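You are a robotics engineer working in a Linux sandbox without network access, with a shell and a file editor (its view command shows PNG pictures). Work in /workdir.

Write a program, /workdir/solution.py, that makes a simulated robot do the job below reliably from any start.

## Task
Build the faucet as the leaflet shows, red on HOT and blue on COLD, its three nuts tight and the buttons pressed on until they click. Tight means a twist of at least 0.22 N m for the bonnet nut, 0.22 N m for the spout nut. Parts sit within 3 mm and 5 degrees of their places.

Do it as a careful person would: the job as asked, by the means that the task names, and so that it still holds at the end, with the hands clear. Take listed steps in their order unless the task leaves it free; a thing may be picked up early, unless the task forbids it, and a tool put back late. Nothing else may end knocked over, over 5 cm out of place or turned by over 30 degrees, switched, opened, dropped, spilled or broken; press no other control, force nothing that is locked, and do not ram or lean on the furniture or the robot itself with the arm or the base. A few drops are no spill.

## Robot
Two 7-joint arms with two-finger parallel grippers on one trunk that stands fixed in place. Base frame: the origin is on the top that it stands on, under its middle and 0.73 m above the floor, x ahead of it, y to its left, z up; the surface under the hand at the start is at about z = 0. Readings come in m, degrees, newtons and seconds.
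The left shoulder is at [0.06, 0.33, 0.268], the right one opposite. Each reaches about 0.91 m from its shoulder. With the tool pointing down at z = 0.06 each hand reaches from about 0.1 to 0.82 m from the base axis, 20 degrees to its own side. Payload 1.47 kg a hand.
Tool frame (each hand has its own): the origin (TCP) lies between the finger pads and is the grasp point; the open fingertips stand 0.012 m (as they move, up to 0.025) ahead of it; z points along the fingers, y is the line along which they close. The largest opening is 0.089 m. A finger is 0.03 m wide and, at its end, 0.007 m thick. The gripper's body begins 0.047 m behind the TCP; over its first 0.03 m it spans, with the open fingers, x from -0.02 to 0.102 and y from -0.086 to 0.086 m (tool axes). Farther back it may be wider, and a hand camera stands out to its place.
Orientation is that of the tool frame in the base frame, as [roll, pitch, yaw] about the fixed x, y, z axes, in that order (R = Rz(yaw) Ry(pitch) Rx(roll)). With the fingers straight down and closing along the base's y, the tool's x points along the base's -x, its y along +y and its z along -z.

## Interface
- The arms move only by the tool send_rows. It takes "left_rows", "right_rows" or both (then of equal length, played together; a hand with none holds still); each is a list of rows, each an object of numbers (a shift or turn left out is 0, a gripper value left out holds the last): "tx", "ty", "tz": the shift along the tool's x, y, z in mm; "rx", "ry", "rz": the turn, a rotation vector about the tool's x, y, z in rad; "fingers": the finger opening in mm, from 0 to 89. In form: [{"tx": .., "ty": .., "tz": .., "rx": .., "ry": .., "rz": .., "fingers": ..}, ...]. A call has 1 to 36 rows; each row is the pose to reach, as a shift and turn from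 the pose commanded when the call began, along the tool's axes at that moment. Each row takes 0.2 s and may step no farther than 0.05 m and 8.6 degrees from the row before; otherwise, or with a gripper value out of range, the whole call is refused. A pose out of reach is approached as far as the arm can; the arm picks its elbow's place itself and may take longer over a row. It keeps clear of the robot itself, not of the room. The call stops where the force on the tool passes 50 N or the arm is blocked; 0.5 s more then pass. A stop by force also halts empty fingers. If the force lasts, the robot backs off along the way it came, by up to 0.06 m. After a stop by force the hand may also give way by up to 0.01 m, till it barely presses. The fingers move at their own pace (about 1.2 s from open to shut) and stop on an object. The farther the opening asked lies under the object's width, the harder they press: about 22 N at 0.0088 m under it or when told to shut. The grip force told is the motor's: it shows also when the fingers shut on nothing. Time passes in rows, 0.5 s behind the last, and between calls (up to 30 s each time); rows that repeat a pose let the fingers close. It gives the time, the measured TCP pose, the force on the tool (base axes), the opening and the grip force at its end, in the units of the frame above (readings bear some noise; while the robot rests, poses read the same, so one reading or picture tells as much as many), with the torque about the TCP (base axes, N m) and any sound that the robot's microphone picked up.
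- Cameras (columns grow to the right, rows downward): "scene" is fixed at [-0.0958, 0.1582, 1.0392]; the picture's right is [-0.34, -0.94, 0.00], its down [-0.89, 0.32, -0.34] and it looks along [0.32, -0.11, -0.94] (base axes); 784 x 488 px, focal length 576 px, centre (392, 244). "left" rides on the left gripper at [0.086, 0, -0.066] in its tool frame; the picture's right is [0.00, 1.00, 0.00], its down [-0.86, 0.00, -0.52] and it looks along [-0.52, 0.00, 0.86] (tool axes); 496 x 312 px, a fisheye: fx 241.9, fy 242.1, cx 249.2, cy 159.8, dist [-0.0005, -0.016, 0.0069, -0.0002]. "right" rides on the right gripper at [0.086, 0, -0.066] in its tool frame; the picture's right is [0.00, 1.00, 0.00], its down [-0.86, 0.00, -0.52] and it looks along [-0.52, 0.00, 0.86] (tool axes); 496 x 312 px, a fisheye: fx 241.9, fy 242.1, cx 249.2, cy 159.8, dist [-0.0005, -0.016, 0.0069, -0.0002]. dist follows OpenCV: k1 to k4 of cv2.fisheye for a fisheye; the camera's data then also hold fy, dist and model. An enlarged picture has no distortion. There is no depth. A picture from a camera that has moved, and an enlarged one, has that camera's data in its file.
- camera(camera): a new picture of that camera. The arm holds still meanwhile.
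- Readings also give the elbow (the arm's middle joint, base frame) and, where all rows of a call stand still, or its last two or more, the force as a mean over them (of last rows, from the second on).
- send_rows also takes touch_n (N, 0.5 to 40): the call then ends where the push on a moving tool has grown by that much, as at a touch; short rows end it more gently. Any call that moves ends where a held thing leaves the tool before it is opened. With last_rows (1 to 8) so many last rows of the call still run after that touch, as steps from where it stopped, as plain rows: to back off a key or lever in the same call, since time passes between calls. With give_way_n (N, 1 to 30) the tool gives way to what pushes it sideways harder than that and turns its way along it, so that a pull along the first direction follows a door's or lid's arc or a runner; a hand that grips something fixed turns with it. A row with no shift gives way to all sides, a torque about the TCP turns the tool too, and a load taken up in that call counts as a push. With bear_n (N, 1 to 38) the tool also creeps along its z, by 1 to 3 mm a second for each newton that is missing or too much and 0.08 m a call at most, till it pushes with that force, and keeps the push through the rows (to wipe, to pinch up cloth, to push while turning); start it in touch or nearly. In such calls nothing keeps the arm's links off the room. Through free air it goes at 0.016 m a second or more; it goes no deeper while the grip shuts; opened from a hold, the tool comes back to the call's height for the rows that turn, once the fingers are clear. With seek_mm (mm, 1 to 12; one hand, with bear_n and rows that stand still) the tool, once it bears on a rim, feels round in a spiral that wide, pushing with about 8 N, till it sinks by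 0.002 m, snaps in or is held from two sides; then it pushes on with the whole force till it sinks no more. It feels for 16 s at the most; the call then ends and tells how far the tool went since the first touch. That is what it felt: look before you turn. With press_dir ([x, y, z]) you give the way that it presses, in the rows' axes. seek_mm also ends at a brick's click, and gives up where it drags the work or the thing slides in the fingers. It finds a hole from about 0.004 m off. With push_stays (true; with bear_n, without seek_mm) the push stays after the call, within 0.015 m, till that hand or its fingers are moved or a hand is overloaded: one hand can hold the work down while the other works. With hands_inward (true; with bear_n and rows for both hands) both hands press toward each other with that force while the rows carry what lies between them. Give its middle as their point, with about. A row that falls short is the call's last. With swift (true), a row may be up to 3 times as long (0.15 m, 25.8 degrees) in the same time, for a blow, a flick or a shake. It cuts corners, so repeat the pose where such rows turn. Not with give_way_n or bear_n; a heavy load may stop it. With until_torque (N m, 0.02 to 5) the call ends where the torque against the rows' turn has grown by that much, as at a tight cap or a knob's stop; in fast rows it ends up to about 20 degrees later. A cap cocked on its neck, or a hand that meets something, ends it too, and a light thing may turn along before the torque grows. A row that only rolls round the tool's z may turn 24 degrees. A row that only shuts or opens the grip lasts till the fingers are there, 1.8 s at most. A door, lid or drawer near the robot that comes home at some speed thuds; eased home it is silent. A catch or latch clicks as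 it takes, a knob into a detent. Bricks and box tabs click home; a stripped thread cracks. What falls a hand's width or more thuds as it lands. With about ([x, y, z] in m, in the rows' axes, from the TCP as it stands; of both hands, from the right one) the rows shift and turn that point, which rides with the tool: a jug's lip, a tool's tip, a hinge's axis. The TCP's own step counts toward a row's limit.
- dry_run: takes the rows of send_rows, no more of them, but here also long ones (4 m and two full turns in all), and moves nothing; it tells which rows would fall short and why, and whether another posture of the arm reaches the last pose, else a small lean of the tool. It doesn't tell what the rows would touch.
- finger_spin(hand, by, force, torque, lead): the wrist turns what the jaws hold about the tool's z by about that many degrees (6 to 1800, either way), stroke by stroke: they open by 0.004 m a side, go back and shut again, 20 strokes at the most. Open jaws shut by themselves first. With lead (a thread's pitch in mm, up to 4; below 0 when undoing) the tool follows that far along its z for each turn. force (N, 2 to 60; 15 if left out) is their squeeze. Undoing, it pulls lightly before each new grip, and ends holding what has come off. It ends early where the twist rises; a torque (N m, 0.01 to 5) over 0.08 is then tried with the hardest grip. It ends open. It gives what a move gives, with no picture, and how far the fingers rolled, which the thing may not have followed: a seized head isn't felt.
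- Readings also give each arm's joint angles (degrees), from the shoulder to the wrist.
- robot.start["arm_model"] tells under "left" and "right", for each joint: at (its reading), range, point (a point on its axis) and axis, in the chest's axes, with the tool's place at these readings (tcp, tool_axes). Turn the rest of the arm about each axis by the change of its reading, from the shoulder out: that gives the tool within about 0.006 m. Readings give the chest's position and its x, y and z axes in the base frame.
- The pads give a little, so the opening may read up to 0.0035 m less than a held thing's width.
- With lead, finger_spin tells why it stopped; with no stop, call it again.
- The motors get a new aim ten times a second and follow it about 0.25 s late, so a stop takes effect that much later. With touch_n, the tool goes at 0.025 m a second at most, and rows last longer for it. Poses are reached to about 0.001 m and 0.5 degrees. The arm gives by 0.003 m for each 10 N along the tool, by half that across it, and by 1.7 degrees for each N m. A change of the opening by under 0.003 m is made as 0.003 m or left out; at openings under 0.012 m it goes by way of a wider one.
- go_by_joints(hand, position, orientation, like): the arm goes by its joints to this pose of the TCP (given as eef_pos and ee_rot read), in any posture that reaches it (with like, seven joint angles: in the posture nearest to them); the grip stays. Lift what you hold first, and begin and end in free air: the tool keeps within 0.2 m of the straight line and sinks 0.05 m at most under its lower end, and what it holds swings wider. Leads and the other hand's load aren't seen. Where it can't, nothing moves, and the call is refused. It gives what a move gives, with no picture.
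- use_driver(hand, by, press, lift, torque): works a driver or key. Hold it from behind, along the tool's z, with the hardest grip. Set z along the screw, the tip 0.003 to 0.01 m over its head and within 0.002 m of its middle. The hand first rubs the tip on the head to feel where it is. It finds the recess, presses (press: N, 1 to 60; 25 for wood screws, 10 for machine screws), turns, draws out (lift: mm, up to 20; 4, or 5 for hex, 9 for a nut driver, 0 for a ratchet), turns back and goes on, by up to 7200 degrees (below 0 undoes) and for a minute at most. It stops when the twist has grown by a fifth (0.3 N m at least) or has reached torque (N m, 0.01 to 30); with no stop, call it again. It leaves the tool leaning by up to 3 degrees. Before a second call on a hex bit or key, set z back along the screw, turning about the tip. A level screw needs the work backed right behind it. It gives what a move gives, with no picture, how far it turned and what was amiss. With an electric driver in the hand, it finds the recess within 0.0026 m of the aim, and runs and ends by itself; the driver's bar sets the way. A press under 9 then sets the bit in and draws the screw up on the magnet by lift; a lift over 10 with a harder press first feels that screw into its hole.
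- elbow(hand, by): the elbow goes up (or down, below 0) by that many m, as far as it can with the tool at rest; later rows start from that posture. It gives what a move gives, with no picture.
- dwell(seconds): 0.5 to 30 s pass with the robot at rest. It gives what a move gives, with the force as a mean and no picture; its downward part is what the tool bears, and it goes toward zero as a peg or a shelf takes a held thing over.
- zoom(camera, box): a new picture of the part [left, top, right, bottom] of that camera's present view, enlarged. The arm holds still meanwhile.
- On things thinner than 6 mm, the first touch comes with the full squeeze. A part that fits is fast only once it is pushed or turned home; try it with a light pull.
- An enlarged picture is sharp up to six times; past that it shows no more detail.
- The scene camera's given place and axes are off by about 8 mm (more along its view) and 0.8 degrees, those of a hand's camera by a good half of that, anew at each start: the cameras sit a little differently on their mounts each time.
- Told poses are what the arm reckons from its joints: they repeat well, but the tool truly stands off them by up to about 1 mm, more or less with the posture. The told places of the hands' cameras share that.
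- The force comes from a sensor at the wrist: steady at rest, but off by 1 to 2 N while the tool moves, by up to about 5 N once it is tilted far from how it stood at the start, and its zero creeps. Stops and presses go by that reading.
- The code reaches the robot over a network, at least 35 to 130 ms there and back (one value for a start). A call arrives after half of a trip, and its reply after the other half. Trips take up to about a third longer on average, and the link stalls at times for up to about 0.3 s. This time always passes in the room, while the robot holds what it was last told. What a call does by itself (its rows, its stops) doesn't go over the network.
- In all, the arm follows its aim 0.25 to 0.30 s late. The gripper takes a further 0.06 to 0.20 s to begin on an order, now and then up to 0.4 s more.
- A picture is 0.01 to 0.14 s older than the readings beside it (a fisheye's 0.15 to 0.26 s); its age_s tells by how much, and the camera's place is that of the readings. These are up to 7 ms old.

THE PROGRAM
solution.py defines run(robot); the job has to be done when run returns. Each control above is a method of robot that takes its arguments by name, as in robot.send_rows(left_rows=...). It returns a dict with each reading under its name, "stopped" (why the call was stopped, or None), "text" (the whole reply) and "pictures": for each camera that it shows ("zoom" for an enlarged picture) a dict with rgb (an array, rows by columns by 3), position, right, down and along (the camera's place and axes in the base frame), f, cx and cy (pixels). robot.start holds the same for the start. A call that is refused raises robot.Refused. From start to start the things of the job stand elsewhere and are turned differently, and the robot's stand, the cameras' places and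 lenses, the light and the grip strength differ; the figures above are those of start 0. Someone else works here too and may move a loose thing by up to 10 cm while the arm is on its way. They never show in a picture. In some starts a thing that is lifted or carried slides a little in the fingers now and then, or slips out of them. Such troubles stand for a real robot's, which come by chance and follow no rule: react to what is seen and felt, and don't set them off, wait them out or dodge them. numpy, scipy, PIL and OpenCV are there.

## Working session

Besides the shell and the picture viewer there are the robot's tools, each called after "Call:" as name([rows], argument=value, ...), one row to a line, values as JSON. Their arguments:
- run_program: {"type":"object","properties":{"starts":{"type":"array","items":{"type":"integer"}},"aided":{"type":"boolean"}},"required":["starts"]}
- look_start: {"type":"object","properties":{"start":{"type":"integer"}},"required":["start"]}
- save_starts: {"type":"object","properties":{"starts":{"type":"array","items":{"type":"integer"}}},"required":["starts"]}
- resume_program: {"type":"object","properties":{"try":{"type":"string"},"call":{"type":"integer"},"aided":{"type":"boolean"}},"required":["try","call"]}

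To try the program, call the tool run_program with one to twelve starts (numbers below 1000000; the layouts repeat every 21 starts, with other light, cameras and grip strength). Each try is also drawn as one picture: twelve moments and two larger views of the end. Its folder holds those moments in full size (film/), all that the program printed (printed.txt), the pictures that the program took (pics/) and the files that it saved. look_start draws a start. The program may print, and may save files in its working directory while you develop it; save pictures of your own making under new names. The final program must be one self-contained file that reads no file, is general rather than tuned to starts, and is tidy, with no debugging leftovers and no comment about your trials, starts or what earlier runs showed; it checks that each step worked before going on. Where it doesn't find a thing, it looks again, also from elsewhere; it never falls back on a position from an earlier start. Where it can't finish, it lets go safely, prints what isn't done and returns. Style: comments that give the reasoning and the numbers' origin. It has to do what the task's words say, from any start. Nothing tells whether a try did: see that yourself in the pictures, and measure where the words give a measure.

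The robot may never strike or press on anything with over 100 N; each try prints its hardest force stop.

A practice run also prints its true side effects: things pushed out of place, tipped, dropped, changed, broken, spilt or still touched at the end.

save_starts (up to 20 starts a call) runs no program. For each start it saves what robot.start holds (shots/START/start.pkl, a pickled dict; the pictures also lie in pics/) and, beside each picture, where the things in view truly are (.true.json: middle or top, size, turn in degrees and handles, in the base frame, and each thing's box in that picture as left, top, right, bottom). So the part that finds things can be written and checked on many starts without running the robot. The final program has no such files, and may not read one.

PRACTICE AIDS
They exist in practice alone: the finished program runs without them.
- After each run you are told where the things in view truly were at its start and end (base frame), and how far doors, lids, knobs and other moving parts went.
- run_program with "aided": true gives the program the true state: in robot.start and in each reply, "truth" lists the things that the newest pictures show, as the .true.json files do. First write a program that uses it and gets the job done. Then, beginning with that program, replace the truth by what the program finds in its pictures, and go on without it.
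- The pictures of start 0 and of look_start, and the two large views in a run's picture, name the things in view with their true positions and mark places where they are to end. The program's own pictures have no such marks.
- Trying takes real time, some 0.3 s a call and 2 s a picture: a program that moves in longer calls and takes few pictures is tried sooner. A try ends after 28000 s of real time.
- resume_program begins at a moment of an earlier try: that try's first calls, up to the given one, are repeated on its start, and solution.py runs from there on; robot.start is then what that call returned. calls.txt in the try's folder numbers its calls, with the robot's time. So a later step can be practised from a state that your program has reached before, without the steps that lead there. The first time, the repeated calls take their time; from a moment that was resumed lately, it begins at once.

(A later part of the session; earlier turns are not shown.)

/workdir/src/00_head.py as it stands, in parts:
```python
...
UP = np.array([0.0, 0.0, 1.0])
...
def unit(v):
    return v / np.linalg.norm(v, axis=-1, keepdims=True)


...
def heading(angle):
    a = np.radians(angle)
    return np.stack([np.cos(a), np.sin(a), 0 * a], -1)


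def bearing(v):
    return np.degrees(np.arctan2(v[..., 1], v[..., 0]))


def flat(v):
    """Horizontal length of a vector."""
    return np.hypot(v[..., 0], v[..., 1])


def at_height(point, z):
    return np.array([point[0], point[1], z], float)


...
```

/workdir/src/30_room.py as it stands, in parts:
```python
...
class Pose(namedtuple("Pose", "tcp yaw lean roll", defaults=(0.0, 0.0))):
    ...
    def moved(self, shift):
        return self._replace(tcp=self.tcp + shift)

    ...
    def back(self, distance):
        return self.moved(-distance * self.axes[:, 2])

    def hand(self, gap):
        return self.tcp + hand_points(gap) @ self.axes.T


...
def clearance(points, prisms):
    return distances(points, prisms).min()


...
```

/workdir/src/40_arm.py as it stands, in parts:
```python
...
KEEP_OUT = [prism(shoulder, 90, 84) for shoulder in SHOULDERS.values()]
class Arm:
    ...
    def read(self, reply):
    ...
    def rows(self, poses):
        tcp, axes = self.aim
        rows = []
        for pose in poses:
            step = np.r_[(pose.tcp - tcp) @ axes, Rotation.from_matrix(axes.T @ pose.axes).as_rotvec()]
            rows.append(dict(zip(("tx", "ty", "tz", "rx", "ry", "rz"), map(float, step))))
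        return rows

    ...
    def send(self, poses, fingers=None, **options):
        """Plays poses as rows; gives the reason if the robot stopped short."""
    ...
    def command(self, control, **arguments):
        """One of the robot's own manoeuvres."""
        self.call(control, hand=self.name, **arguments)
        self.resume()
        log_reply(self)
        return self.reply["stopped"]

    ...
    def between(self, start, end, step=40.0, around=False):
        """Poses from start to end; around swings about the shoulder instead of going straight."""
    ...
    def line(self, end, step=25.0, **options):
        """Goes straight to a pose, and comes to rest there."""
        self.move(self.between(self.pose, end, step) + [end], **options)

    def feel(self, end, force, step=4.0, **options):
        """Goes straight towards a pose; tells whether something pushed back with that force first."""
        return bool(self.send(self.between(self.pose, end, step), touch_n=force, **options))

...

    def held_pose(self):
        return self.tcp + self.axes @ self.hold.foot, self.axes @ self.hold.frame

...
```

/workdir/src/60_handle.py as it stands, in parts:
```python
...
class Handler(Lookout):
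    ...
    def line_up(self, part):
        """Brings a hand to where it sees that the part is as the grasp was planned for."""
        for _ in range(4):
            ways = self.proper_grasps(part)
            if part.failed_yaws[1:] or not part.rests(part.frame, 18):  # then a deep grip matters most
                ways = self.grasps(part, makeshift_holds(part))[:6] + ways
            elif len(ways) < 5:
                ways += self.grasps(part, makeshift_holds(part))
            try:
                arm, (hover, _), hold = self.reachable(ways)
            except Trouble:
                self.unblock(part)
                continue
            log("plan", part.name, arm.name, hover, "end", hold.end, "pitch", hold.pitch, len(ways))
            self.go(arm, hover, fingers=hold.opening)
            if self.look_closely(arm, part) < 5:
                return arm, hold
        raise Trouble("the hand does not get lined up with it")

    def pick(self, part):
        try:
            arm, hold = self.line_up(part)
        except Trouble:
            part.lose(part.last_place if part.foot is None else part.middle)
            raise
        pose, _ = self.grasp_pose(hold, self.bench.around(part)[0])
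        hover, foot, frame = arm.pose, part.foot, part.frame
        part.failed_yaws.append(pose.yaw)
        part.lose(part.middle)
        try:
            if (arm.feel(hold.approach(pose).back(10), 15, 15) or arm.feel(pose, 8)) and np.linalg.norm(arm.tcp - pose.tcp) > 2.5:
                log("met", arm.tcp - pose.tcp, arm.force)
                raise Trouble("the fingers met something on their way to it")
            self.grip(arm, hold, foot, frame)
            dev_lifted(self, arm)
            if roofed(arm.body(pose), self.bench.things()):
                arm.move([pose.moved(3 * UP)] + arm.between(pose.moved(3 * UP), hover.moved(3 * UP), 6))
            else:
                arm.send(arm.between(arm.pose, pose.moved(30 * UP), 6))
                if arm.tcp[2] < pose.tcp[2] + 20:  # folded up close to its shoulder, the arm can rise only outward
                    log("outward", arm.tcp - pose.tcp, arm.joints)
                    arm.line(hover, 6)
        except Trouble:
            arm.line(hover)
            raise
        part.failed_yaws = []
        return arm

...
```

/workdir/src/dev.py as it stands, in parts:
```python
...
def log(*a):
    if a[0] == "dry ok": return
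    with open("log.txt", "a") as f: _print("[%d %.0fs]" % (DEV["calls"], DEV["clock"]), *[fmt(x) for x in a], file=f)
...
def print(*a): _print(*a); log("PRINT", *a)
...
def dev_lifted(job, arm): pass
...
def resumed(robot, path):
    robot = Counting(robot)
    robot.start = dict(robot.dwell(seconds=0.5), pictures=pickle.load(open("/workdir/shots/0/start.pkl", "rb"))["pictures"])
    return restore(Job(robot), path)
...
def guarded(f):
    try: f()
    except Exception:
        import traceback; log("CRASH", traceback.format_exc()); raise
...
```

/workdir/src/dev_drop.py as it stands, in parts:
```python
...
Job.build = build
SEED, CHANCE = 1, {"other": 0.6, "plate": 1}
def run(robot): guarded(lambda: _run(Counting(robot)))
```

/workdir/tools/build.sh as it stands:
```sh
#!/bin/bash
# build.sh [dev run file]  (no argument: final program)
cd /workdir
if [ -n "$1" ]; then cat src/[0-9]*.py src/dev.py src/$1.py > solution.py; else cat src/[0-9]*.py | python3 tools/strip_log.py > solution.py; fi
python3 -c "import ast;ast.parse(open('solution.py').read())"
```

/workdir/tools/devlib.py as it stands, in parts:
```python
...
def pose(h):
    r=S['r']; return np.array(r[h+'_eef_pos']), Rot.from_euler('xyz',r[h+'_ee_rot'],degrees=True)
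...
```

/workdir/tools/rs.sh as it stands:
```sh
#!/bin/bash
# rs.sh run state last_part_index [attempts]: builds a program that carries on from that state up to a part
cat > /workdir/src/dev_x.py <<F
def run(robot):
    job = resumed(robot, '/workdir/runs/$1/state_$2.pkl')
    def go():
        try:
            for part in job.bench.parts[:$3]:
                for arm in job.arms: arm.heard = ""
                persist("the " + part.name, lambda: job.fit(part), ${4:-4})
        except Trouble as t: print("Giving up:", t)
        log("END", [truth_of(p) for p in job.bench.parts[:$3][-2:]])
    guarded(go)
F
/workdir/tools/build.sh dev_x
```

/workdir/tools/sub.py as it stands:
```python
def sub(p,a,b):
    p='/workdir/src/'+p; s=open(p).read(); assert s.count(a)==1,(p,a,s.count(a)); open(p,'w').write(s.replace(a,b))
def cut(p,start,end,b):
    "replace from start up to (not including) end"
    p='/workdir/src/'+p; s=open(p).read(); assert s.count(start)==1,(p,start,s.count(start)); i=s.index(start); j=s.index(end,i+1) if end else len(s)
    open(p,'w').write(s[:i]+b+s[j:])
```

```bash
cd /workdir; cut -c1-260 runs/050_start121/log.txt | head -70
```

```text
[175 258s] ===== cold seal cpu 0.64
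[176 260s] elbow right 48.99 [ 26.  -26.1  23.3 170.3  10.7  66.8  -7.8]
[185 266s] inspect cold seal [ 133.1 -247.8    0. ] 0.81 -> 0.73 [ 127.2 -283.9    6.8] tilt 0.08 (([359.  53.  80.] 73.00 -89.00 0) ([ 126. -285.    7.] 0.00 -52.00 180))
[186 266s] dry right hand would fall short: row 3 (row 3: the arm would meet the robot's body; short by 0.006 m and 0.0 degrees; no clear posture reaches the last pose from here; it does with the tool turned by [-2.0, -13.0, 7.0] degrees about the base axes) [
[189 276s] elbow right -59.83 [-35.2 -13.2 -21.1 104.7  -5.   87.8 -85.8]
[190 277s] elbow left 44.69 [-20.5 -15.4 -33.3 104.9  -8.3  88.  -82.5]
[191 277s] dry left hand would fall short: row 36 (row 36: the arm would meet the robot's body; short by 0.029 m and 0.0 degrees; no clear posture reaches the last pose from here) [-20.5 -15.4 -33.3 104.9  -8.3  88.  -82.5] (([264.9 685.  372.6] -29.90 0.00 0.
[192 277s] dry left hand would fall short: row 36 (row 36: the arm would meet the robot's body; short by 0.021 m and 0.0 degrees; no clear posture reaches the last pose from here) [-20.5 -15.4 -33.3 104.9  -8.3  88.  -82.5] (([264.9 685.  371.7] -29.90 0.00 0.
[196 280s] plan cold seal right ([ 182.7 -251.9   93.5] 30.00 -40.00 0.00) end None pitch 40.00 7
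[199 285s] look cold seal 0.81 [ 128.7 -283.1    0.6] off [1.4 0.9 0.6] yaw 0.00 0.00
[202 292s] gripped cold seal 16.80 25.50 [-0.4 -0.3 -1.1]
[203 292s] outward [1.5 0.8 0.9] [ -3.2 -11.6  37.9 169.3   9.1  60.2  -6.1]
[204 293s] short [42.9 25.  62.6] [ -3.3 -11.6  37.9 169.3   9.1  60.2  -6.1]
[205 294s] short [42.9 25.  62.6] [ -3.3 -11.6  37.9 169.3   9.1  60.2  -6.1]
[205 294s] PRINT Trouble with the cold seal: the arm fell short of its goal
[205 294s] ===== cold seal cpu 4.41
[206 294s] dry right hand would fall short: row 1, 2, 3, 4, 5, 6 (row 1: the arm would meet the robot's body; short by 0.02 m and 0.0 degrees; another posture of the arm reaches the last pose) [ -3.3 -11.6  37.9 169.3   9.1  60.2  -6.1] (([ 139.7 -276.9   51. 
[207 294s] dry right hand would fall short: row 1, 2, 3, 4, 5, 6 (row 1: the arm would meet the robot's body; short by 0.02 m and 0.0 degrees; another posture of the arm reaches the last pose) [ -3.3 -11.6  37.9 169.3   9.1  60.2  -6.1] (([ 139.7 -276.9   51. 
[208 294s] dry right hand would fall short: row 1, 2, 3, 4, 5, 6 (row 1: the arm would meet the robot's body; short by 0.02 m and 0.0 degrees; another posture of the arm reaches the last pose) [ -3.3 -11.6  37.9 169.3   9.1  60.2  -6.1] (([ 139.7 -276.9   51. 
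[209 294s] dry right hand would fall short: row 1, 2, 3, 4, 5, 6 (row 1: the arm would meet the robot's body; short by 0.02 m and 0.0 degrees; another posture of the arm reaches the last pose) [ -3.3 -11.6  37.9 169.3   9.1  60.2  -6.1] (([ 139.7 -276.9   51. 
[210 294s] dry right hand would fall short: row 1, 2, 3, 4, 5, 6 (row 1: the arm would meet the robot's body; short by 0.02 m and 0.0 degrees; another posture of the arm reaches the last pose) [ -3.3 -11.6  37.9 169.3   9.1  60.2  -6.1] (([ 139.7 -276.9   51. 
[211 294s] dry right hand would fall short: row 1, 2, 3, 4, 5, 6 (row 1: the arm would meet the robot's body; short by 0.02 m and 0.0 degrees; another posture of the arm reaches the last pose) [ -3.3 -11.6  37.9 169.3   9.1  60.2  -6.1] (([ 139.7 -276.9   51. 
[212 294s] dry right hand would fall short: row 1, 2, 3, 4, 5, 6 (row 1: the arm would meet the robot's body; short by 0.02 m and 0.0 degrees; another posture of the arm reaches the last pose) [ -3.3 -11.6  37.9 169.3   9.1  60.2  -6.1] (([ 139.7 -276.9   51. 
[213 294s] dry right hand would fall short: row 1, 2, 3, 4, 5, 33 (row 1: the arm would meet the robot's body; short by 0.02 m and 0.0 degrees; another posture of the arm reaches the last pose) [ -3.3 -11.6  37.9 169.3   9.1  60.2  -6.1] (([ 139.7 -276.9   51.
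[214 294s] dry right hand would fall short: row 1, 2, 3, 4, 5, 6 (row 1: the arm would meet the robot's body; short by 0.02 m and 0.0 degrees; another posture of the arm reaches the last pose) [ -3.3 -11.6  37.9 169.3   9.1  60.2  -6.1] (([ 139.7 -276.9   51. 
[215 294s] dry right hand would fall short: row 1, 2, 3, 4, 5, 6 (row 1: the arm would meet the robot's body; short by 0.02 m and 0.0 degrees; another posture of the arm reaches the last pose) [ -3.3 -11.6  37.9 169.3   9.1  60.2  -6.1] (([ 139.7 -276.9   51. 
[215 294s] unwind right [ -3.3 -11.6  37.9 169.3   9.1  60.2  -6.1]
[216 297s] PRINT Trouble with the cold seal: the arm cannot rise
[216 297s] ===== cold seal cpu 6.20
[217 297s] dry right hand would fall short: row 1, 2, 3, 4, 5, 6 (row 1: the arm would meet the robot's body; short by 0.02 m and 0.0 degrees; another posture of the arm reaches the last pose) [ -3.3 -11.6  37.9 169.3   9.1  60.2  -6.1] (([ 139.7 -276.9   51. 
[218 297s] dry right hand would fall short: row 1, 2, 3, 4, 5, 6 (row 1: the arm would meet the robot's body; short by 0.02 m and 0.0 degrees; another posture of the arm reaches the last pose) [ -3.3 -11.6  37.9 169.3   9.1  60.2  -6.1] (([ 139.7 -276.9   51. 
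[219 297s] dry right hand would fall short: row 1, 2, 3, 4, 5, 6 (row 1: the arm would meet the robot's body; short by 0.02 m and 0.0 degrees; another posture of the arm reaches the last pose) [ -3.3 -11.6  37.9 169.3   9.1  60.2  -6.1] (([ 139.7 -276.9   51. 
[220 297s] dry right hand would fall short: row 1, 2, 3, 4, 5, 6 (row 1: the arm would meet the robot's body; short by 0.02 m and 0.0 degrees; another posture of the arm reaches the last pose) [ -3.3 -11.6  37.9 169.3   9.1  60.2  -6.1] (([ 139.7 -276.9   51. 
[221 297s] dry right hand would fall short: row 1, 2, 3, 4, 5, 6 (row 1: the arm would meet the robot's body; short by 0.02 m and 0.0 degrees; another posture of the arm reaches the last pose) [ -3.3 -11.6  37.9 169.3   9.1  60.2  -6.1] (([ 139.7 -276.9   51. 
[222 297s] dry right hand would fall short: row 1, 2, 3, 4, 5, 6 (row 1: the arm would meet the robot's body; short by 0.02 m and 0.0 degrees; another posture of the arm reaches the last pose) [ -3.3 -11.6  37.9 169.3   9.1  60.2  -6.1] (([ 139.7 -276.9   51. 
[223 297s] dry right hand would fall short: row 1, 2, 3, 4, 5, 6 (row 1: the arm would meet the robot's body; short by 0.02 m and 0.0 degrees; another posture of the arm reaches the last pose) [ -3.3 -11.6  37.9 169.3   9.1  60.2  -6.1] (([ 139.7 -276.9   51. 
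[224 297s] dry right hand would fall short: row 1, 2, 3, 4, 5, 33 (row 1: the arm would meet the robot's body; short by 0.02 m and 0.0 degrees; another posture of the arm reaches the last pose) [ -3.3 -11.6  37.9 169.3   9.1  60.2  -6.1] (([ 139.7 -276.9   51.
[225 297s] dry right hand would fall short: row 1, 2, 3, 4, 5, 6 (row 1: the arm would meet the robot's body; short by 0.02 m and 0.0 degrees; another posture of the arm reaches the last pose) [ -3.3 -11.6  37.9 169.3   9.1  60.2  -6.1] (([ 139.7 -276.9   51. 
[226 297s] dry right hand would fall short: row 1, 2, 3, 4, 5, 6 (row 1: the arm would meet the robot's body; short by 0.02 m and 0.0 degrees; another posture of the arm reaches the last pose) [ -3.3 -11.6  37.9 169.3   9.1  60.2  -6.1] (([ 139.7 -276.9   51. 
[226 297s] unwind right [ -3.3 -11.6  37.9 169.3   9.1  60.2  -6.1]
[227 300s] PRINT Trouble with the cold seal: the arm cannot rise
[227 300s] ===== cold seal cpu 8.10
[228 300s] dry right hand would fall short: row 1, 2, 3, 4, 5, 6 (row 1: the arm would meet the robot's body; short by 0.02 m and 0.0 degrees; another posture of the arm reaches the last pose) [ -3.3 -11.6  37.9 169.3   9.1  60.2  -6.1] (([ 139.7 -276.9   51. 
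[229 300s] dry right hand would fall short: row 1, 2, 3, 4, 5, 6 (row 1: the arm would meet the robot's body; short by 0.02 m and 0.0 degrees; another posture of the arm reaches the last pose) [ -3.3 -11.6  37.9 169.3   9.1  60.2  -6.1] (([ 139.7 -276.9   51. 
[230 300s] dry right hand would fall short: row 1, 2, 3, 4, 5, 6 (row 1: the arm would meet the robot's body; short by 0.02 m and 0.0 degrees; another posture of the arm reaches the last pose) [ -3.3 -11.6  37.9 169.3   9.1  60.2  -6.1] (([ 139.7 -276.9   51. 
[231 300s] dry right hand would fall short: row 1, 2, 3, 4, 5, 6 (row 1: the arm would meet the robot's body; short by 0.02 m and 0.0 degrees; another posture of the arm reaches the last pose) [ -3.3 -11.6  37.9 169.3   9.1  60.2  -6.1] (([ 139.7 -276.9   51. 
[232 300s] dry right hand would fall short: row 1, 2, 3, 4, 5, 6 (row 1: the arm would meet the robot's body; short by 0.02 m and 0.0 degrees; another posture of the arm reaches the last pose) [ -3.3 -11.6  37.9 169.3   9.1  60.2  -6.1] (([ 139.7 -276.9   51. 
[233 300s] dry right hand would fall short: row 1, 2, 3, 4, 5, 6 (row 1: the arm would meet the robot's body; short by 0.02 m and 0.0 degrees; another posture of the arm reaches the last pose) [ -3.3 -11.6  37.9 169.3   9.1  60.2  -6.1] (([ 139.7 -276.9   51. 
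[234 300s] dry right hand would fall short: row 1, 2, 3, 4, 5, 6 (row 1: the arm would meet the robot's body; short by 0.02 m and 0.0 degrees; another posture of the arm reaches the last pose) [ -3.3 -11.6  37.9 169.3   9.1  60.2  -6.1] (([ 139.7 -276.9   51. 
[235 300s] dry right hand would fall short: row 1, 2, 3, 4, 5, 33 (row 1: the arm would meet the robot's body; short by 0.02 m and 0.0 degrees; another posture of the arm reaches the last pose) [ -3.3 -11.6  37.9 169.3   9.1  60.2  -6.1] (([ 139.7 -276.9   51.
[236 300s] dry right hand would fall short: row 1, 2, 3, 4, 5, 6 (row 1: the arm would meet the robot's body; short by 0.02 m and 0.0 degrees; another posture of the arm reaches the last pose) [ -3.3 -11.6  37.9 169.3   9.1  60.2  -6.1] (([ 139.7 -276.9   51. 
[237 300s] dry right hand would fall short: row 1, 2, 3, 4, 5, 6 (row 1: the arm would meet the robot's body; short by 0.02 m and 0.0 degrees; another posture of the arm reaches the last pose) [ -3.3 -11.6  37.9 169.3   9.1  60.2  -6.1] (([ 139.7 -276.9   51. 
[237 300s] unwind right [ -3.3 -11.6  37.9 169.3   9.1  60.2  -6.1]
[238 304s] PRINT Trouble with the cold seal: the arm cannot rise
[238 304s] PRINT Giving up: 4 attempts at the cold seal have failed
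[238 304s] END ((([359.  53.  80.] 73.00 -89.00 0) ([ 126. -285.    8.] 1.00 -53.00 180)) (([359.  53.  80.] 73.00 -89.00 0) ([ 126. -285.    8.] 1.00 -53.00 180)))
```

```bash
cd /workdir; sed -n 195,206p runs/050_start121/calls.txt | cut -c1-150; cat > src/dev_x.py <<'E'
def run(robot):
    job = resumed(robot, '/workdir/runs/045_start121/state_174.pkl')
    def go():
        left, right = job.arms
        out = unit(at_height(right.tcp - right.shoulder, 0)); p = right.pose
        log(p, right.gap)
        for name, d in (("out", out), ("out up", out + .1 * UP), ("out down", out - .3 * UP), ("side", np.cross(out, UP))):
            for steps in ([1, 2, 3, 6, 10, 20, 30], [30], [48]):
                t = robot.dry_run(right_rows=right.rows([p.moved(s * d) for s in steps]))["text"]
                log(name, steps, t[:170])
        right.send([p.moved(s * out + UP) for s in (3, 10, 20, 30, 30)])
        log("after", right.tcp - p.tcp, right.gap)
        if flat(right.tcp - p.tcp) < 5:
            right.send([p.moved(40 * out + 10 * UP)] * 2, swift=True)
            log("swift", right.tcp - p.tcp, right.gap)
        if flat(right.tcp - p.tcp) < 5:
            q = p.back(60)
            try: right.command("go_by_joints", position=(q.tcp / 1000).tolist(), like=right.joints.tolist(), orientation=Rotation.from_matrix(q.axes).as_euler("xyz", degrees=True).tolist())
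            except Trouble as t: log(str(t))
            log("joints", right.tcp - p.tcp, right.gap)
    guarded(go)
E
tools/build.sh dev_x
```

```text
195 280.1 s send_rows
196 280.1 s dry_run
197 280.2 s dry_run
198 284.9 s send_rows
199 284.9 s zoom
200 287.4 s send_rows
201 290.0 s send_rows
202 291.5 s send_rows
203 292.3 s send_rows
204 293.1 s send_rows
205 293.9 s send_rows
206 295.4 s dry_run
```

Call:
resume_program(try="050_start121", call=202)

```text
start 121: the program ran to its end; ended at 295 s after 14 calls; force stops 0; side effects: faucet seal1 is still touched; picture: runs/051_start121/film.png
truly, at the start (base frame, m): cover plate middle [0.251, -0.031, 0.007], turned -85.0 degrees; valve seal middle [0.245, -0.246, 0.007], turned -124.0 degrees; hot cartridge middle [0.143, 0.008, 0.037], turned -73.0 degrees; valve shroud middle [0.304, -0.264, 0.025], turned -99.0 degrees; cross handle middle [0.465, 0.147, 0.008], turned -106.0 degrees; valve seal middle [0.13, -0.254, 0.007], turned -57.0 degrees; cold cartridge middle [0.114, 0.104, 0.037], turned -73.0 degrees; valve shroud middle [0.246, -0.366, 0.025], turned -93.0 degrees; cross handle middle [0.395, 0.268, 0.008], turned -67.0 degrees; spray diverter middle [0.128, 0.056, 0.022], turned -73.0 degrees; bearing ring middle [0.512, -0.349, 0.004], turned -79.0 degrees; swivel spout middle [0.278, 0.369, 0.056], turned -80.0 degrees; bonnet nut middle [0.321, 0.174, 0.009], turned -86.0 degrees; hot button middle [0.433, -0.345, 0.006], turned -74.0 degrees; bonnet nut middle [0.217, 0.244, 0.009], turned -62.0 degrees; cold button middle [0.461, -0.18, 0.006], turned -64.0 degrees
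truly, at the end (base frame, m): cover plate middle [0.361, -0.05, 0.07], turned -90.0 degrees; valve seal middle [0.359, 0.053, 0.08], turned -89.0 degrees; hot cartridge middle [0.143, 0.008, 0.037], turned -73.0 degrees; cross handle middle [0.465, 0.147, 0.008], turned -106.0 degrees; valve seal middle [0.151, -0.269, 0.008], turned -53.0 degrees; cold cartridge middle [0.114, 0.104, 0.037], turned -73.0 degrees; valve shroud middle [0.246, -0.366, 0.025], turned -93.0 degrees; cross handle middle [0.395, 0.268, 0.008], turned -67.0 degrees; spray diverter middle [0.359, -0.05, 0.116], turned -49.0 degrees; bearing ring middle [0.512, -0.349, 0.004], turned -79.0 degrees; swivel spout middle [0.278, 0.369, 0.056], turned -80.0 degrees; bonnet nut middle [0.321, 0.174, 0.009], turned -86.0 degrees; hot button middle [0.433, -0.345, 0.006], turned -74.0 degrees; bonnet nut middle [0.217, 0.244, 0.009], turned -62.0 degrees; cold button middle [0.461, -0.18, 0.006], turned -64.0 degrees; spout nut middle [0.52, -0.221, 0.011], turned -117.0 degrees
```

```bash
cd /workdir; cut -c1-230 runs/051_start121/log.txt | head -40
```

```text
[175 293s] ([ 139.5 -277.1   30.1] 30.14 -39.70 -0.08) 16.10
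[175 293s] out (1 2 3 6 10 20 30) every row is in reach
[175 293s] out (30) every row is in reach
[175 293s] out (48) every row is in reach
[175 293s] out up (1 2 3 6 10 20 30) every row is in reach
[175 293s] out up (30) every row is in reach
[175 293s] out up (48) every row is in reach
[175 293s] out down (1 2 3 6 10 20 30) every row is in reach
[175 293s] out down (30) every row is in reach
[175 293s] out down (48) every row is in reach
[175 293s] side (1 2 3 6 10 20 30) every row is in reach
[175 293s] side (30) every row is in reach
[175 293s] side (48) every row is in reach
[176 295s] after [24.7 16.4  0.8] 16.10
```

```bash
cd /workdir; cat > /tmp/e3.py <<'E'
exec(open('tools/sub.py').read())
sub('40_arm.py','''    def held_pose(self):
''','''    def step_out(self):
        """The robot lets fingers that were shut inside its keep-out zone leave it only sideways."""
        for zone in KEEP_OUT:
            depth = -clearance(self.pose.hand(self.gap), [zone])
            if depth > 0:
                self.feel(self.pose.moved((depth + 2) * heading(bearing(self.tcp - zone[:3])) + UP), 10)

    def held_pose(self):
''')
sub('60_handle.py','''            dev_lifted(self, arm)
''','''            arm.step_out()
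''')
sub('60_handle.py','''                arm.send(arm.between(arm.pose, pose.moved(30 * UP), 6))
''','''                arm.send(arm.between(arm.pose, arm.pose.moved(30 * UP), 6))
''')
sub('60_handle.py','''        except Trouble:
            arm.line(hover)
            raise
''','''        except Trouble:
            arm.step_out()
            arm.line(hover)
            raise
''')
E
python3 /tmp/e3.py; grep -n "dev_lifted" src/*.py; tools/rs.sh 045_start121 174 4 4
```

```text
src/dev.py:47:def dev_lifted(job, arm): pass
```

Call:
resume_program(try="045_start121", call=174, aided=true)

```text
start 121: the program ran to its end; ended at 365 s after 79 calls; force stops 0; side effects: none; picture: runs/052_start121/film.png
truly, at the start (base frame, m): cover plate middle [0.251, -0.031, 0.007], turned -85.0 degrees; valve seal middle [0.245, -0.246, 0.007], turned -124.0 degrees; hot cartridge middle [0.143, 0.008, 0.037], turned -73.0 degrees; valve shroud middle [0.304, -0.264, 0.025], turned -99.0 degrees; cross handle middle [0.465, 0.147, 0.008], turned -106.0 degrees; valve seal middle [0.13, -0.254, 0.007], turned -57.0 degrees; cold cartridge middle [0.114, 0.104, 0.037], turned -73.0 degrees; valve shroud middle [0.246, -0.366, 0.025], turned -93.0 degrees; cross handle middle [0.395, 0.268, 0.008], turned -67.0 degrees; spray diverter middle [0.128, 0.056, 0.022], turned -73.0 degrees; bearing ring middle [0.512, -0.349, 0.004], turned -79.0 degrees; swivel spout middle [0.278, 0.369, 0.056], turned -80.0 degrees; bonnet nut middle [0.321, 0.174, 0.009], turned -86.0 degrees; hot button middle [0.433, -0.345, 0.006], turned -74.0 degrees; bonnet nut middle [0.217, 0.244, 0.009], turned -62.0 degrees; cold button middle [0.461, -0.18, 0.006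], turned -64.0 degrees
truly, at the end (base frame, m): cover plate middle [0.361, -0.05, 0.07], turned -90.0 degrees; valve seal middle [0.359, 0.053, 0.08], turned -89.0 degrees; hot cartridge middle [0.143, 0.008, 0.037], turned -73.0 degrees; valve shroud middle [0.304, -0.264, 0.025], turned -99.0 degrees; cross handle middle [0.465, 0.147, 0.008], turned -106.0 degrees; valve seal middle [0.36, -0.152, 0.082], turned -2.0 degrees; cold cartridge middle [0.114, 0.104, 0.037], turned -73.0 degrees; valve shroud middle [0.246, -0.366, 0.025], turned -93.0 degrees; cross handle middle [0.395, 0.268, 0.008], turned -67.0 degrees; spray diverter middle [0.359, -0.05, 0.116], turned -49.0 degrees; bearing ring middle [0.512, -0.349, 0.004], turned -79.0 degrees; swivel spout middle [0.278, 0.369, 0.056], turned -80.0 degrees; bonnet nut middle [0.321, 0.174, 0.009], turned -86.0 degrees; bonnet nut middle [0.217, 0.244, 0.009], turned -62.0 degrees; cold button middle [0.461, -0.18, 0.006], turned -64.0 degrees; spout nut middle [0.52, -0.221, 0.011], turned -117.0 degrees
```

```bash
cd /workdir; cut -c1-200 runs/052_start121/log.txt | head -40
```

```text
[175 258s] ===== cold seal cpu 0.59
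[176 259s] elbow right 48.99 [ 26.  -26.1  23.3 170.3  10.7  66.8  -7.8]
[185 266s] inspect cold seal [ 133.1 -247.8    0. ] 0.81 -> 0.70 [ 127.  -284.3    6.5] tilt 0.38 (([359.  53.  80.] 73.00 -89.00 0) ([ 126. -285.    7.] 0.00 -52.00 180))
[186 266s] dry right hand would fall short: row 3 (row 3: the arm would meet the robot's body; short by 0.006 m and 0.0 degrees; no clear posture reaches the last pose from here; it does with the tool
[189 276s] elbow right -61.51 [-34.9 -13.5 -21.6 104.9  -4.9  87.6 -85.7]
[190 277s] elbow left 44.69 [-20.5 -15.4 -33.3 104.9  -8.3  88.  -82.5]
[191 277s] dry left hand would fall short: row 36 (row 36: the arm would meet the robot's body; short by 0.03 m and 0.0 degrees; no clear posture reaches the last pose from here) [-20.5 -15.4 -33.3 10
[192 277s] dry left hand would fall short: row 36 (row 36: the arm would meet the robot's body; short by 0.021 m and 0.0 degrees; no clear posture reaches the last pose from here) [-20.5 -15.4 -33.3 1
[196 280s] dry right hand would fall short: row 21 (row 21: the arm would meet the robot's body; short by 0.005 m and 0.0 degrees; no clear posture reaches the last pose from here; it does with the to
[197 280s] dry left hand would fall short: row 36 (row 36: the arm would meet the robot's body; short by 0.009 m and 0.0 degrees; no clear posture reaches the last pose from here; it does with the too
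[198 280s] dry left hand would fall short: row 36 (row 36: the arm would meet the robot's body; short by 0.007 m and 0.0 degrees; no clear posture reaches the last pose from here; it does with the too
[199 280s] dry left hand would fall short: row 36 (row 36: the arm would meet the robot's body; short by 0.012 m and 0.0 degrees; no clear posture reaches the last pose from here; it does with the too
[199 280s] unwind right [-34.9 -13.5 -21.6 104.9  -4.9  87.6 -85.7]
[201 284s] unwound [ 14.3 -38.2  11.5 124.3   7.1  93.3  -6.3]
[202 284s] elbow right 54.31 [ 14.2 -38.1  11.5 124.2   7.1  93.3  -6.4]
[203 284s] dry right hand would fall short: row 14 (row 14: the arm would meet the robot's body; short by 0.008 m and 0.0 degrees; no clear posture reaches the last pose from here; it does with the to
[206 290s] elbow right -68.71 [-23.3 -14.8 -31.  104.7  -7.6  88.  -83.4]
[207 290s] dry left hand would fall short: row 36 (row 36: the arm would meet the robot's body; short by 0.011 m and 0.0 degrees; no clear posture reaches the last pose from here; it does with the too
[208 290s] plan cold seal left ([ 193.  -246.2   85.1] -149.97 48.00 -0.00) end None pitch 48.00 7
[211 298s] look cold seal 0.98 [ 130.  -285.5    0.7] off [ 3.  -1.2  0.7] yaw 0.03 0.03
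[214 306s] gripped cold seal 16.10 28.00 [-0.6  1.2 -0.7]
[217 311s] elbow left 98.47 [  49.2   40.8   22.1  100.8   48.9   47.  -121.1]
[221 320s] set down cold seal [ 224.2 -149.4   -0.7] [-0.9  0.5 -0.7] [ 0.9  1.8 -0.9]
[232 330s] inspect cold seal [ 224.1 -149.4    0. ] 0.88 -> 0.94 [ 224.4 -151.9    7.4] tilt 0.00 (([359.  53.  80.] 73.00 -89.00 0) ([ 223. -151.    7.] 0.00 8.00 180))
[235 341s] elbow left 221.28 [ -1.5 -19.8 -47.5 104.5 -14.5  89.4 -77.1]
[236 341s] plan cold seal right ([ 230.8 -145.   103.8] 47.40 -8.00 0.00) end 0 pitch 8.00 27
[239 346s] look cold seal 0.89 [ 223.4 -150.     0.5] off [-1.   2.   0.5] yaw 2.40 2.40
[242 352s] gripped cold seal 16.30 26.90 [-0.3 -0.6  0. ]
[244 354s] elbow right 61.68 [ 32.4 -21.4  17.3 166.8   9.7  42.2  -6.8]
[247 357s] in hand cold seal 0.34 shift [-0.1  1.  -0.4] gap 16.10 TRUE shift [-0.9  0.6 -0.5] tilt 178
[249 360s] lowered cold seal [  0.4   0.4 102.1] force [ 0.4 -0.2  1.1] (45.19 -7.80 0.10) TRUE shift [-1.5  0.5  0.3] tilt 178
[253 365s] bore 1.00 0.00 (([359.  53.  80.] 73.00 -89.00 0) ([ 360. -152.   82.] 72.00 -2.00 165))
[253 365s] END ((([359.  53.  80.] 73.00 -89.00 0) ([ 360. -152.   82.] 72.00 -2.00 165)) (([359.  53.  80.] 73.00 -89.00 0) ([ 360. -152.   82.] 72.00 -2.00 165)))
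```

```bash
cd /workdir; grep -a " bore " runs/04[15]_*/log.txt | cut -c1-200 | sed 's/runs.//; s/.log.txt//' | awk '{$2="";print}' | grep -v "00 0) (\[.*00 0))$" | head -30
```

```text
041_start113:[166  bore 0.83 0.61 (([ 228. -232. 7.] 0.00 -67.00 0) ([310. 102. 111.] 97.00 -74.00 38))
041_start113:[192  bore 0.89 1.00 (([ 228. -232. 7.] 0.00 -67.00 0) ([310. 102. 111.] 98.00 -70.00 60))
041_start113:[228  bore 0.92 1.00 (([ 228. -232. 7.] 0.00 -67.00 0) ([310. 102. 111.] 96.00 -61.00 75))
041_start113:[550  bore 1.00 1.00 (([ 228. -232. 7.] 0.00 -67.00 0) ([310. 102. 111.] 97.00 -51.00 80))
041_start113:[584  bore 1.00 1.00 (([ 228. -232. 7.] 0.00 -67.00 0) ([310. 102. 111.] 97.00 -41.00 84))
041_start113:[649  bore 1.00 1.00 (([ 228. -232. 7.] 0.00 -67.00 0) ([310. 102. 111.] 97.00 -41.00 84))
041_start113:[729  bore 1.00 1.00 (([ 228. -232. 7.] 0.00 -67.00 0) ([310. 102. 111.] 97.00 -41.00 84))
041_start113:[879  bore 0.92 1.00 (([ 228. -232. 7.] 0.00 -67.00 0) ([310. 102. 111.] 97.00 -41.00 84))
041_start113:[1139  bore 1.00 1.00 (([ 228. -232. 7.] 0.00 -67.00 0) ([310. 102. 111.] 97.00 -41.00 84))
```

```bash
cd /workdir; grep -a -h " bore " runs/0[345]*/log.txt | python3 -c "
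import sys,re,collections
c=collections.Counter()
for l in sys.stdin:
    for m in re.finditer(r'\[\s*([-\d.]+)\s+([-\d.]+)\s+([-\d.]+)\] ([-\d.]+) ([-\d.]+) (\d+)\)',l):
        if float(m.group(3))>60: c[(m.group(3),m.group(6))]+=1
print(sorted(c.items()))"; tools/rs.sh 052_start121 253 9 4; ls runs/052_start121/
```

```text
[(('100.', '15'), 1), (('111.', '38'), 3), (('111.', '60'), 1), (('111.', '75'), 1), (('111.', '80'), 1), (('111.', '84'), 5), (('80.', '0'), 83), (('80.', '180'), 2), (('82.', '15'), 1), (('82.', '165'), 1)]
calls.txt
film
film.png
first.pkl
kept.pkl
log.txt
pics
printed.txt
solution.py
state_175.pkl
```

```bash
cd /workdir; grep -a " bore " runs/0[345]*/log.txt | grep -a " 82\.\]" | cut -c1-220; for r in $(grep -a " bore " runs/0[34]*/log.txt | grep -a " 82\.\]" | cut -d: -f1); do grep -a "cartridge\|bonnet" $r | grep -a "lowered\|on post\|PRINT\|pressed" | cut -c1-260; tail -1 $r; done
```

```text
runs/040_start54/log.txt:[332 466s] bore 1.00 0.00 (([ 360. -252.   82.] 72.00 90.00 15) ([360. -47.  80.] 73.00 139.00 180))
runs/052_start121/log.txt:[253 365s] bore 1.00 0.00 (([359.  53.  80.] 73.00 -89.00 0) ([ 360. -152.   82.] 72.00 -2.00 165))
[346 489s] lowered hot cartridge [-0.2  0.3 87.1] force [-0.2 -0.4  1.6] (45.50 -0.10 -0.10) TRUE shift [ 1.2 -0.3  0.1] tilt 0
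[351 492s] on post hot cartridge 0.82 [0.3 0.1 0. ] best (0.83 [361.2 -49.1  87.5]) yaw -29.50 (([360. -48. 119.] 87.00 -86.00 0))
[365 520s] PRINT Trouble with the cold cartridge: it slipped out of the fingers
[423 617s] lowered cold cartridge [-0.1 -0.3 87.4] force [-0.3  0.   3.1] (45.50 -0.50 0.10) TRUE shift [ 0.7 -0.8  0.4] tilt 0
[428 620s] on post cold cartridge 0.90 [-0.2 -0.2  0.6] best (0.90 [ 359.8 -253.2   87.6]) yaw 30.50 (([ 360. -252.  119.] 87.00 97.00 0))
[458 668s] PRINT Trouble with the hot bonnet nut: it slipped out of the fingers
[517 776s] PRINT Trouble with the hot bonnet nut: the other hand does not see it between the fingers
[564 846s] PRINT Trouble with the hot bonnet nut: it found no way there; nothing moved
[584 878s] lowered hot bonnet nut [  0.1   0.5 107.3] force [0.4 1.5 1.1] (-49.50 -0.10 -0.10) TRUE shift [ 0.7 -0.1  0.8] tilt 0
[593 997s] on post hot bonnet nut 0.55 [ 0.5 -0.  -0.3] best (0.56 [360.  -48.  101.2]) yaw 25.50 (([325.  50.   9.] 0.00 -82.00 0) ([360. -48. 109.] 101.00 128.00 0))
[606 1022s] lowered cold bonnet nut [ -1.    0.1 107.2] force [-2.5  4.4  0.7] (-119.70 -0.10 -0.10) TRUE shift [-0.  -0.7  0.7] tilt 0
[615 1142s] on post cold bonnet nut 0.56 [-0.3  0.2 -0.9] best (0.61 [ 360.  -252.4  101.9]) yaw -14.70 (([ 360. -252.  109.] 101.00 -117.00 0) ([360. -48. 109.] 101.00 128.00 0))
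[1555 2745s] PRINT Not done: spout, spout nut, hot button
```

```bash
cd /workdir; for d in runs/0[34]*; do if [ -f $d/log.txt ] && ! grep -aq FORCED $d/log.txt && grep -aq "mount" $d/log.txt; then grep -a DROPPED $d/log.txt | sed "s/^/$(basename $d) /" | cut -c1-95; fi; done; ls -ld --time-style=full-iso runs/04[015]_* | awk '{print $7,$9}' | cut -c1-8,19-
```

```text
031_start21 [351 779s] DROPPED spout nut [ 357.  -278.5   29.3] ([ 356.4 -278.6   61.8] 15.00 -
031_start22 [144 218s] DROPPED hot seal [ 196.6 -140.1   99.4] ([ 198.5 -136.9  135.6] 59.98 -2
031_start22 [321 694s] DROPPED cold shroud [ 270.9 -157.2  135.1] ([ 271.  -157.4  177.8] -60.2
031_start27 [328 725s] DROPPED spout nut [ 434.4 -141.1   29.9] ([ 441.  -142.9   64.8] 164.87 
031_start27 [394 933s] DROPPED cold handle [483.8  87.4 143.2] ([483.8  87.4 169.5] -4.30 -0.20
035_start22 [110 167s] DROPPED plate [309.1   0.8 144.8] ([309.1   0.6 172. ] 90.20 0.20 0.10)
041_start106 [174 280s] DROPPED hot seal [310.  106.  102.2] ([312.6 112.3 137.5] 65.21 -31.90 
041_start106 [391 863s] DROPPED spout nut [ 396.7 -110.    85.7] ([ 396.7 -109.8  117.8] 45.80 
041_start111 [379 952s] DROPPED hot handle [459.6 159.8  30.4] ([459.6 159.7  56.6] 46.00 0.20 
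041_start111 [398 978s] DROPPED hot handle [448.3 147.7  30.6] ([448.6 148.   56.6] 38.30 0.40 
041_start113 [162 255s] DROPPED hot seal [314.3 106.6 104.6] ([317.5 115.6 138.8] 69.81 -39.60 
041_start113 [222 341s] DROPPED hot seal [310.1  96.3 120.2] ([310.9 125.  143.8] -75.83 31.29 
045_start114 [169 260s] DROPPED hot seal [  65.8 -121.8   14.8] ([  65.6 -121.9   51.3] 59.73 -
045_start115 [186 311s] DROPPED hot seal [ 394.1 -328.9   30.5] ([ 393.9 -328.7   62. ] -1.30 -
045_start115 [469 1196s] DROPPED spout [ 472.  -236.2  129.6] ([ 403.7 -183.8  186.4] -37.50 0.
045_start118 [321 678s] DROPPED cold bonnet nut [318.3 120.1 127.1] ([318.5 119.9 154.9] -32.70
045_start121 [173 254s] DROPPED cold seal [ 133.1 -247.8   29.1] ([ 138.  -243.1   64.9] 44.94 
045_start123 [414 1104s] DROPPED hot handle [304.2  97.5 125.3] ([303.   97.9 152.4] -44.98 -7.
03:06:11 runs/040_start47
03:11:48 runs/040_start50
03:18:17 runs/040_start54
03:11:52 runs/040_start57
04:15:54 runs/041_start106
04:14:44 runs/041_start107
04:14:41 runs/041_start108
04:13:03 runs/041_start109
04:14:58 runs/041_start110
04:13:51 runs/041_start111
04:13:57 runs/041_start112
04:27:35 runs/041_start113
05:00:04 runs/045_start105
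05:24:06 runs/045_start114
05:32:45 runs/045_start115
05:24:09 runs/045_start116
05:24:14 runs/045_start117
05:23:08 runs/045_start118
05:34:27 runs/045_start119
04:49:34 runs/045_start120
05:14:11 runs/045_start121
05:23:02 runs/045_start122
05:34:05 runs/045_start123
05:26:38 runs/045_start124
```

```bash
cd /workdir; sed -i 's/^SEED, CHANCE = 1,/SEED, CHANCE = 2,/' src/dev_drop.py; sed -i '/^def dev_lifted/d' src/dev.py; tools/build.sh dev_drop; cp -r src old/src9; df -h . | tail -1; du -sh runs
```

```text
/dev/vda        252G  6.7G   75G   9% /
5.1G	runs
```

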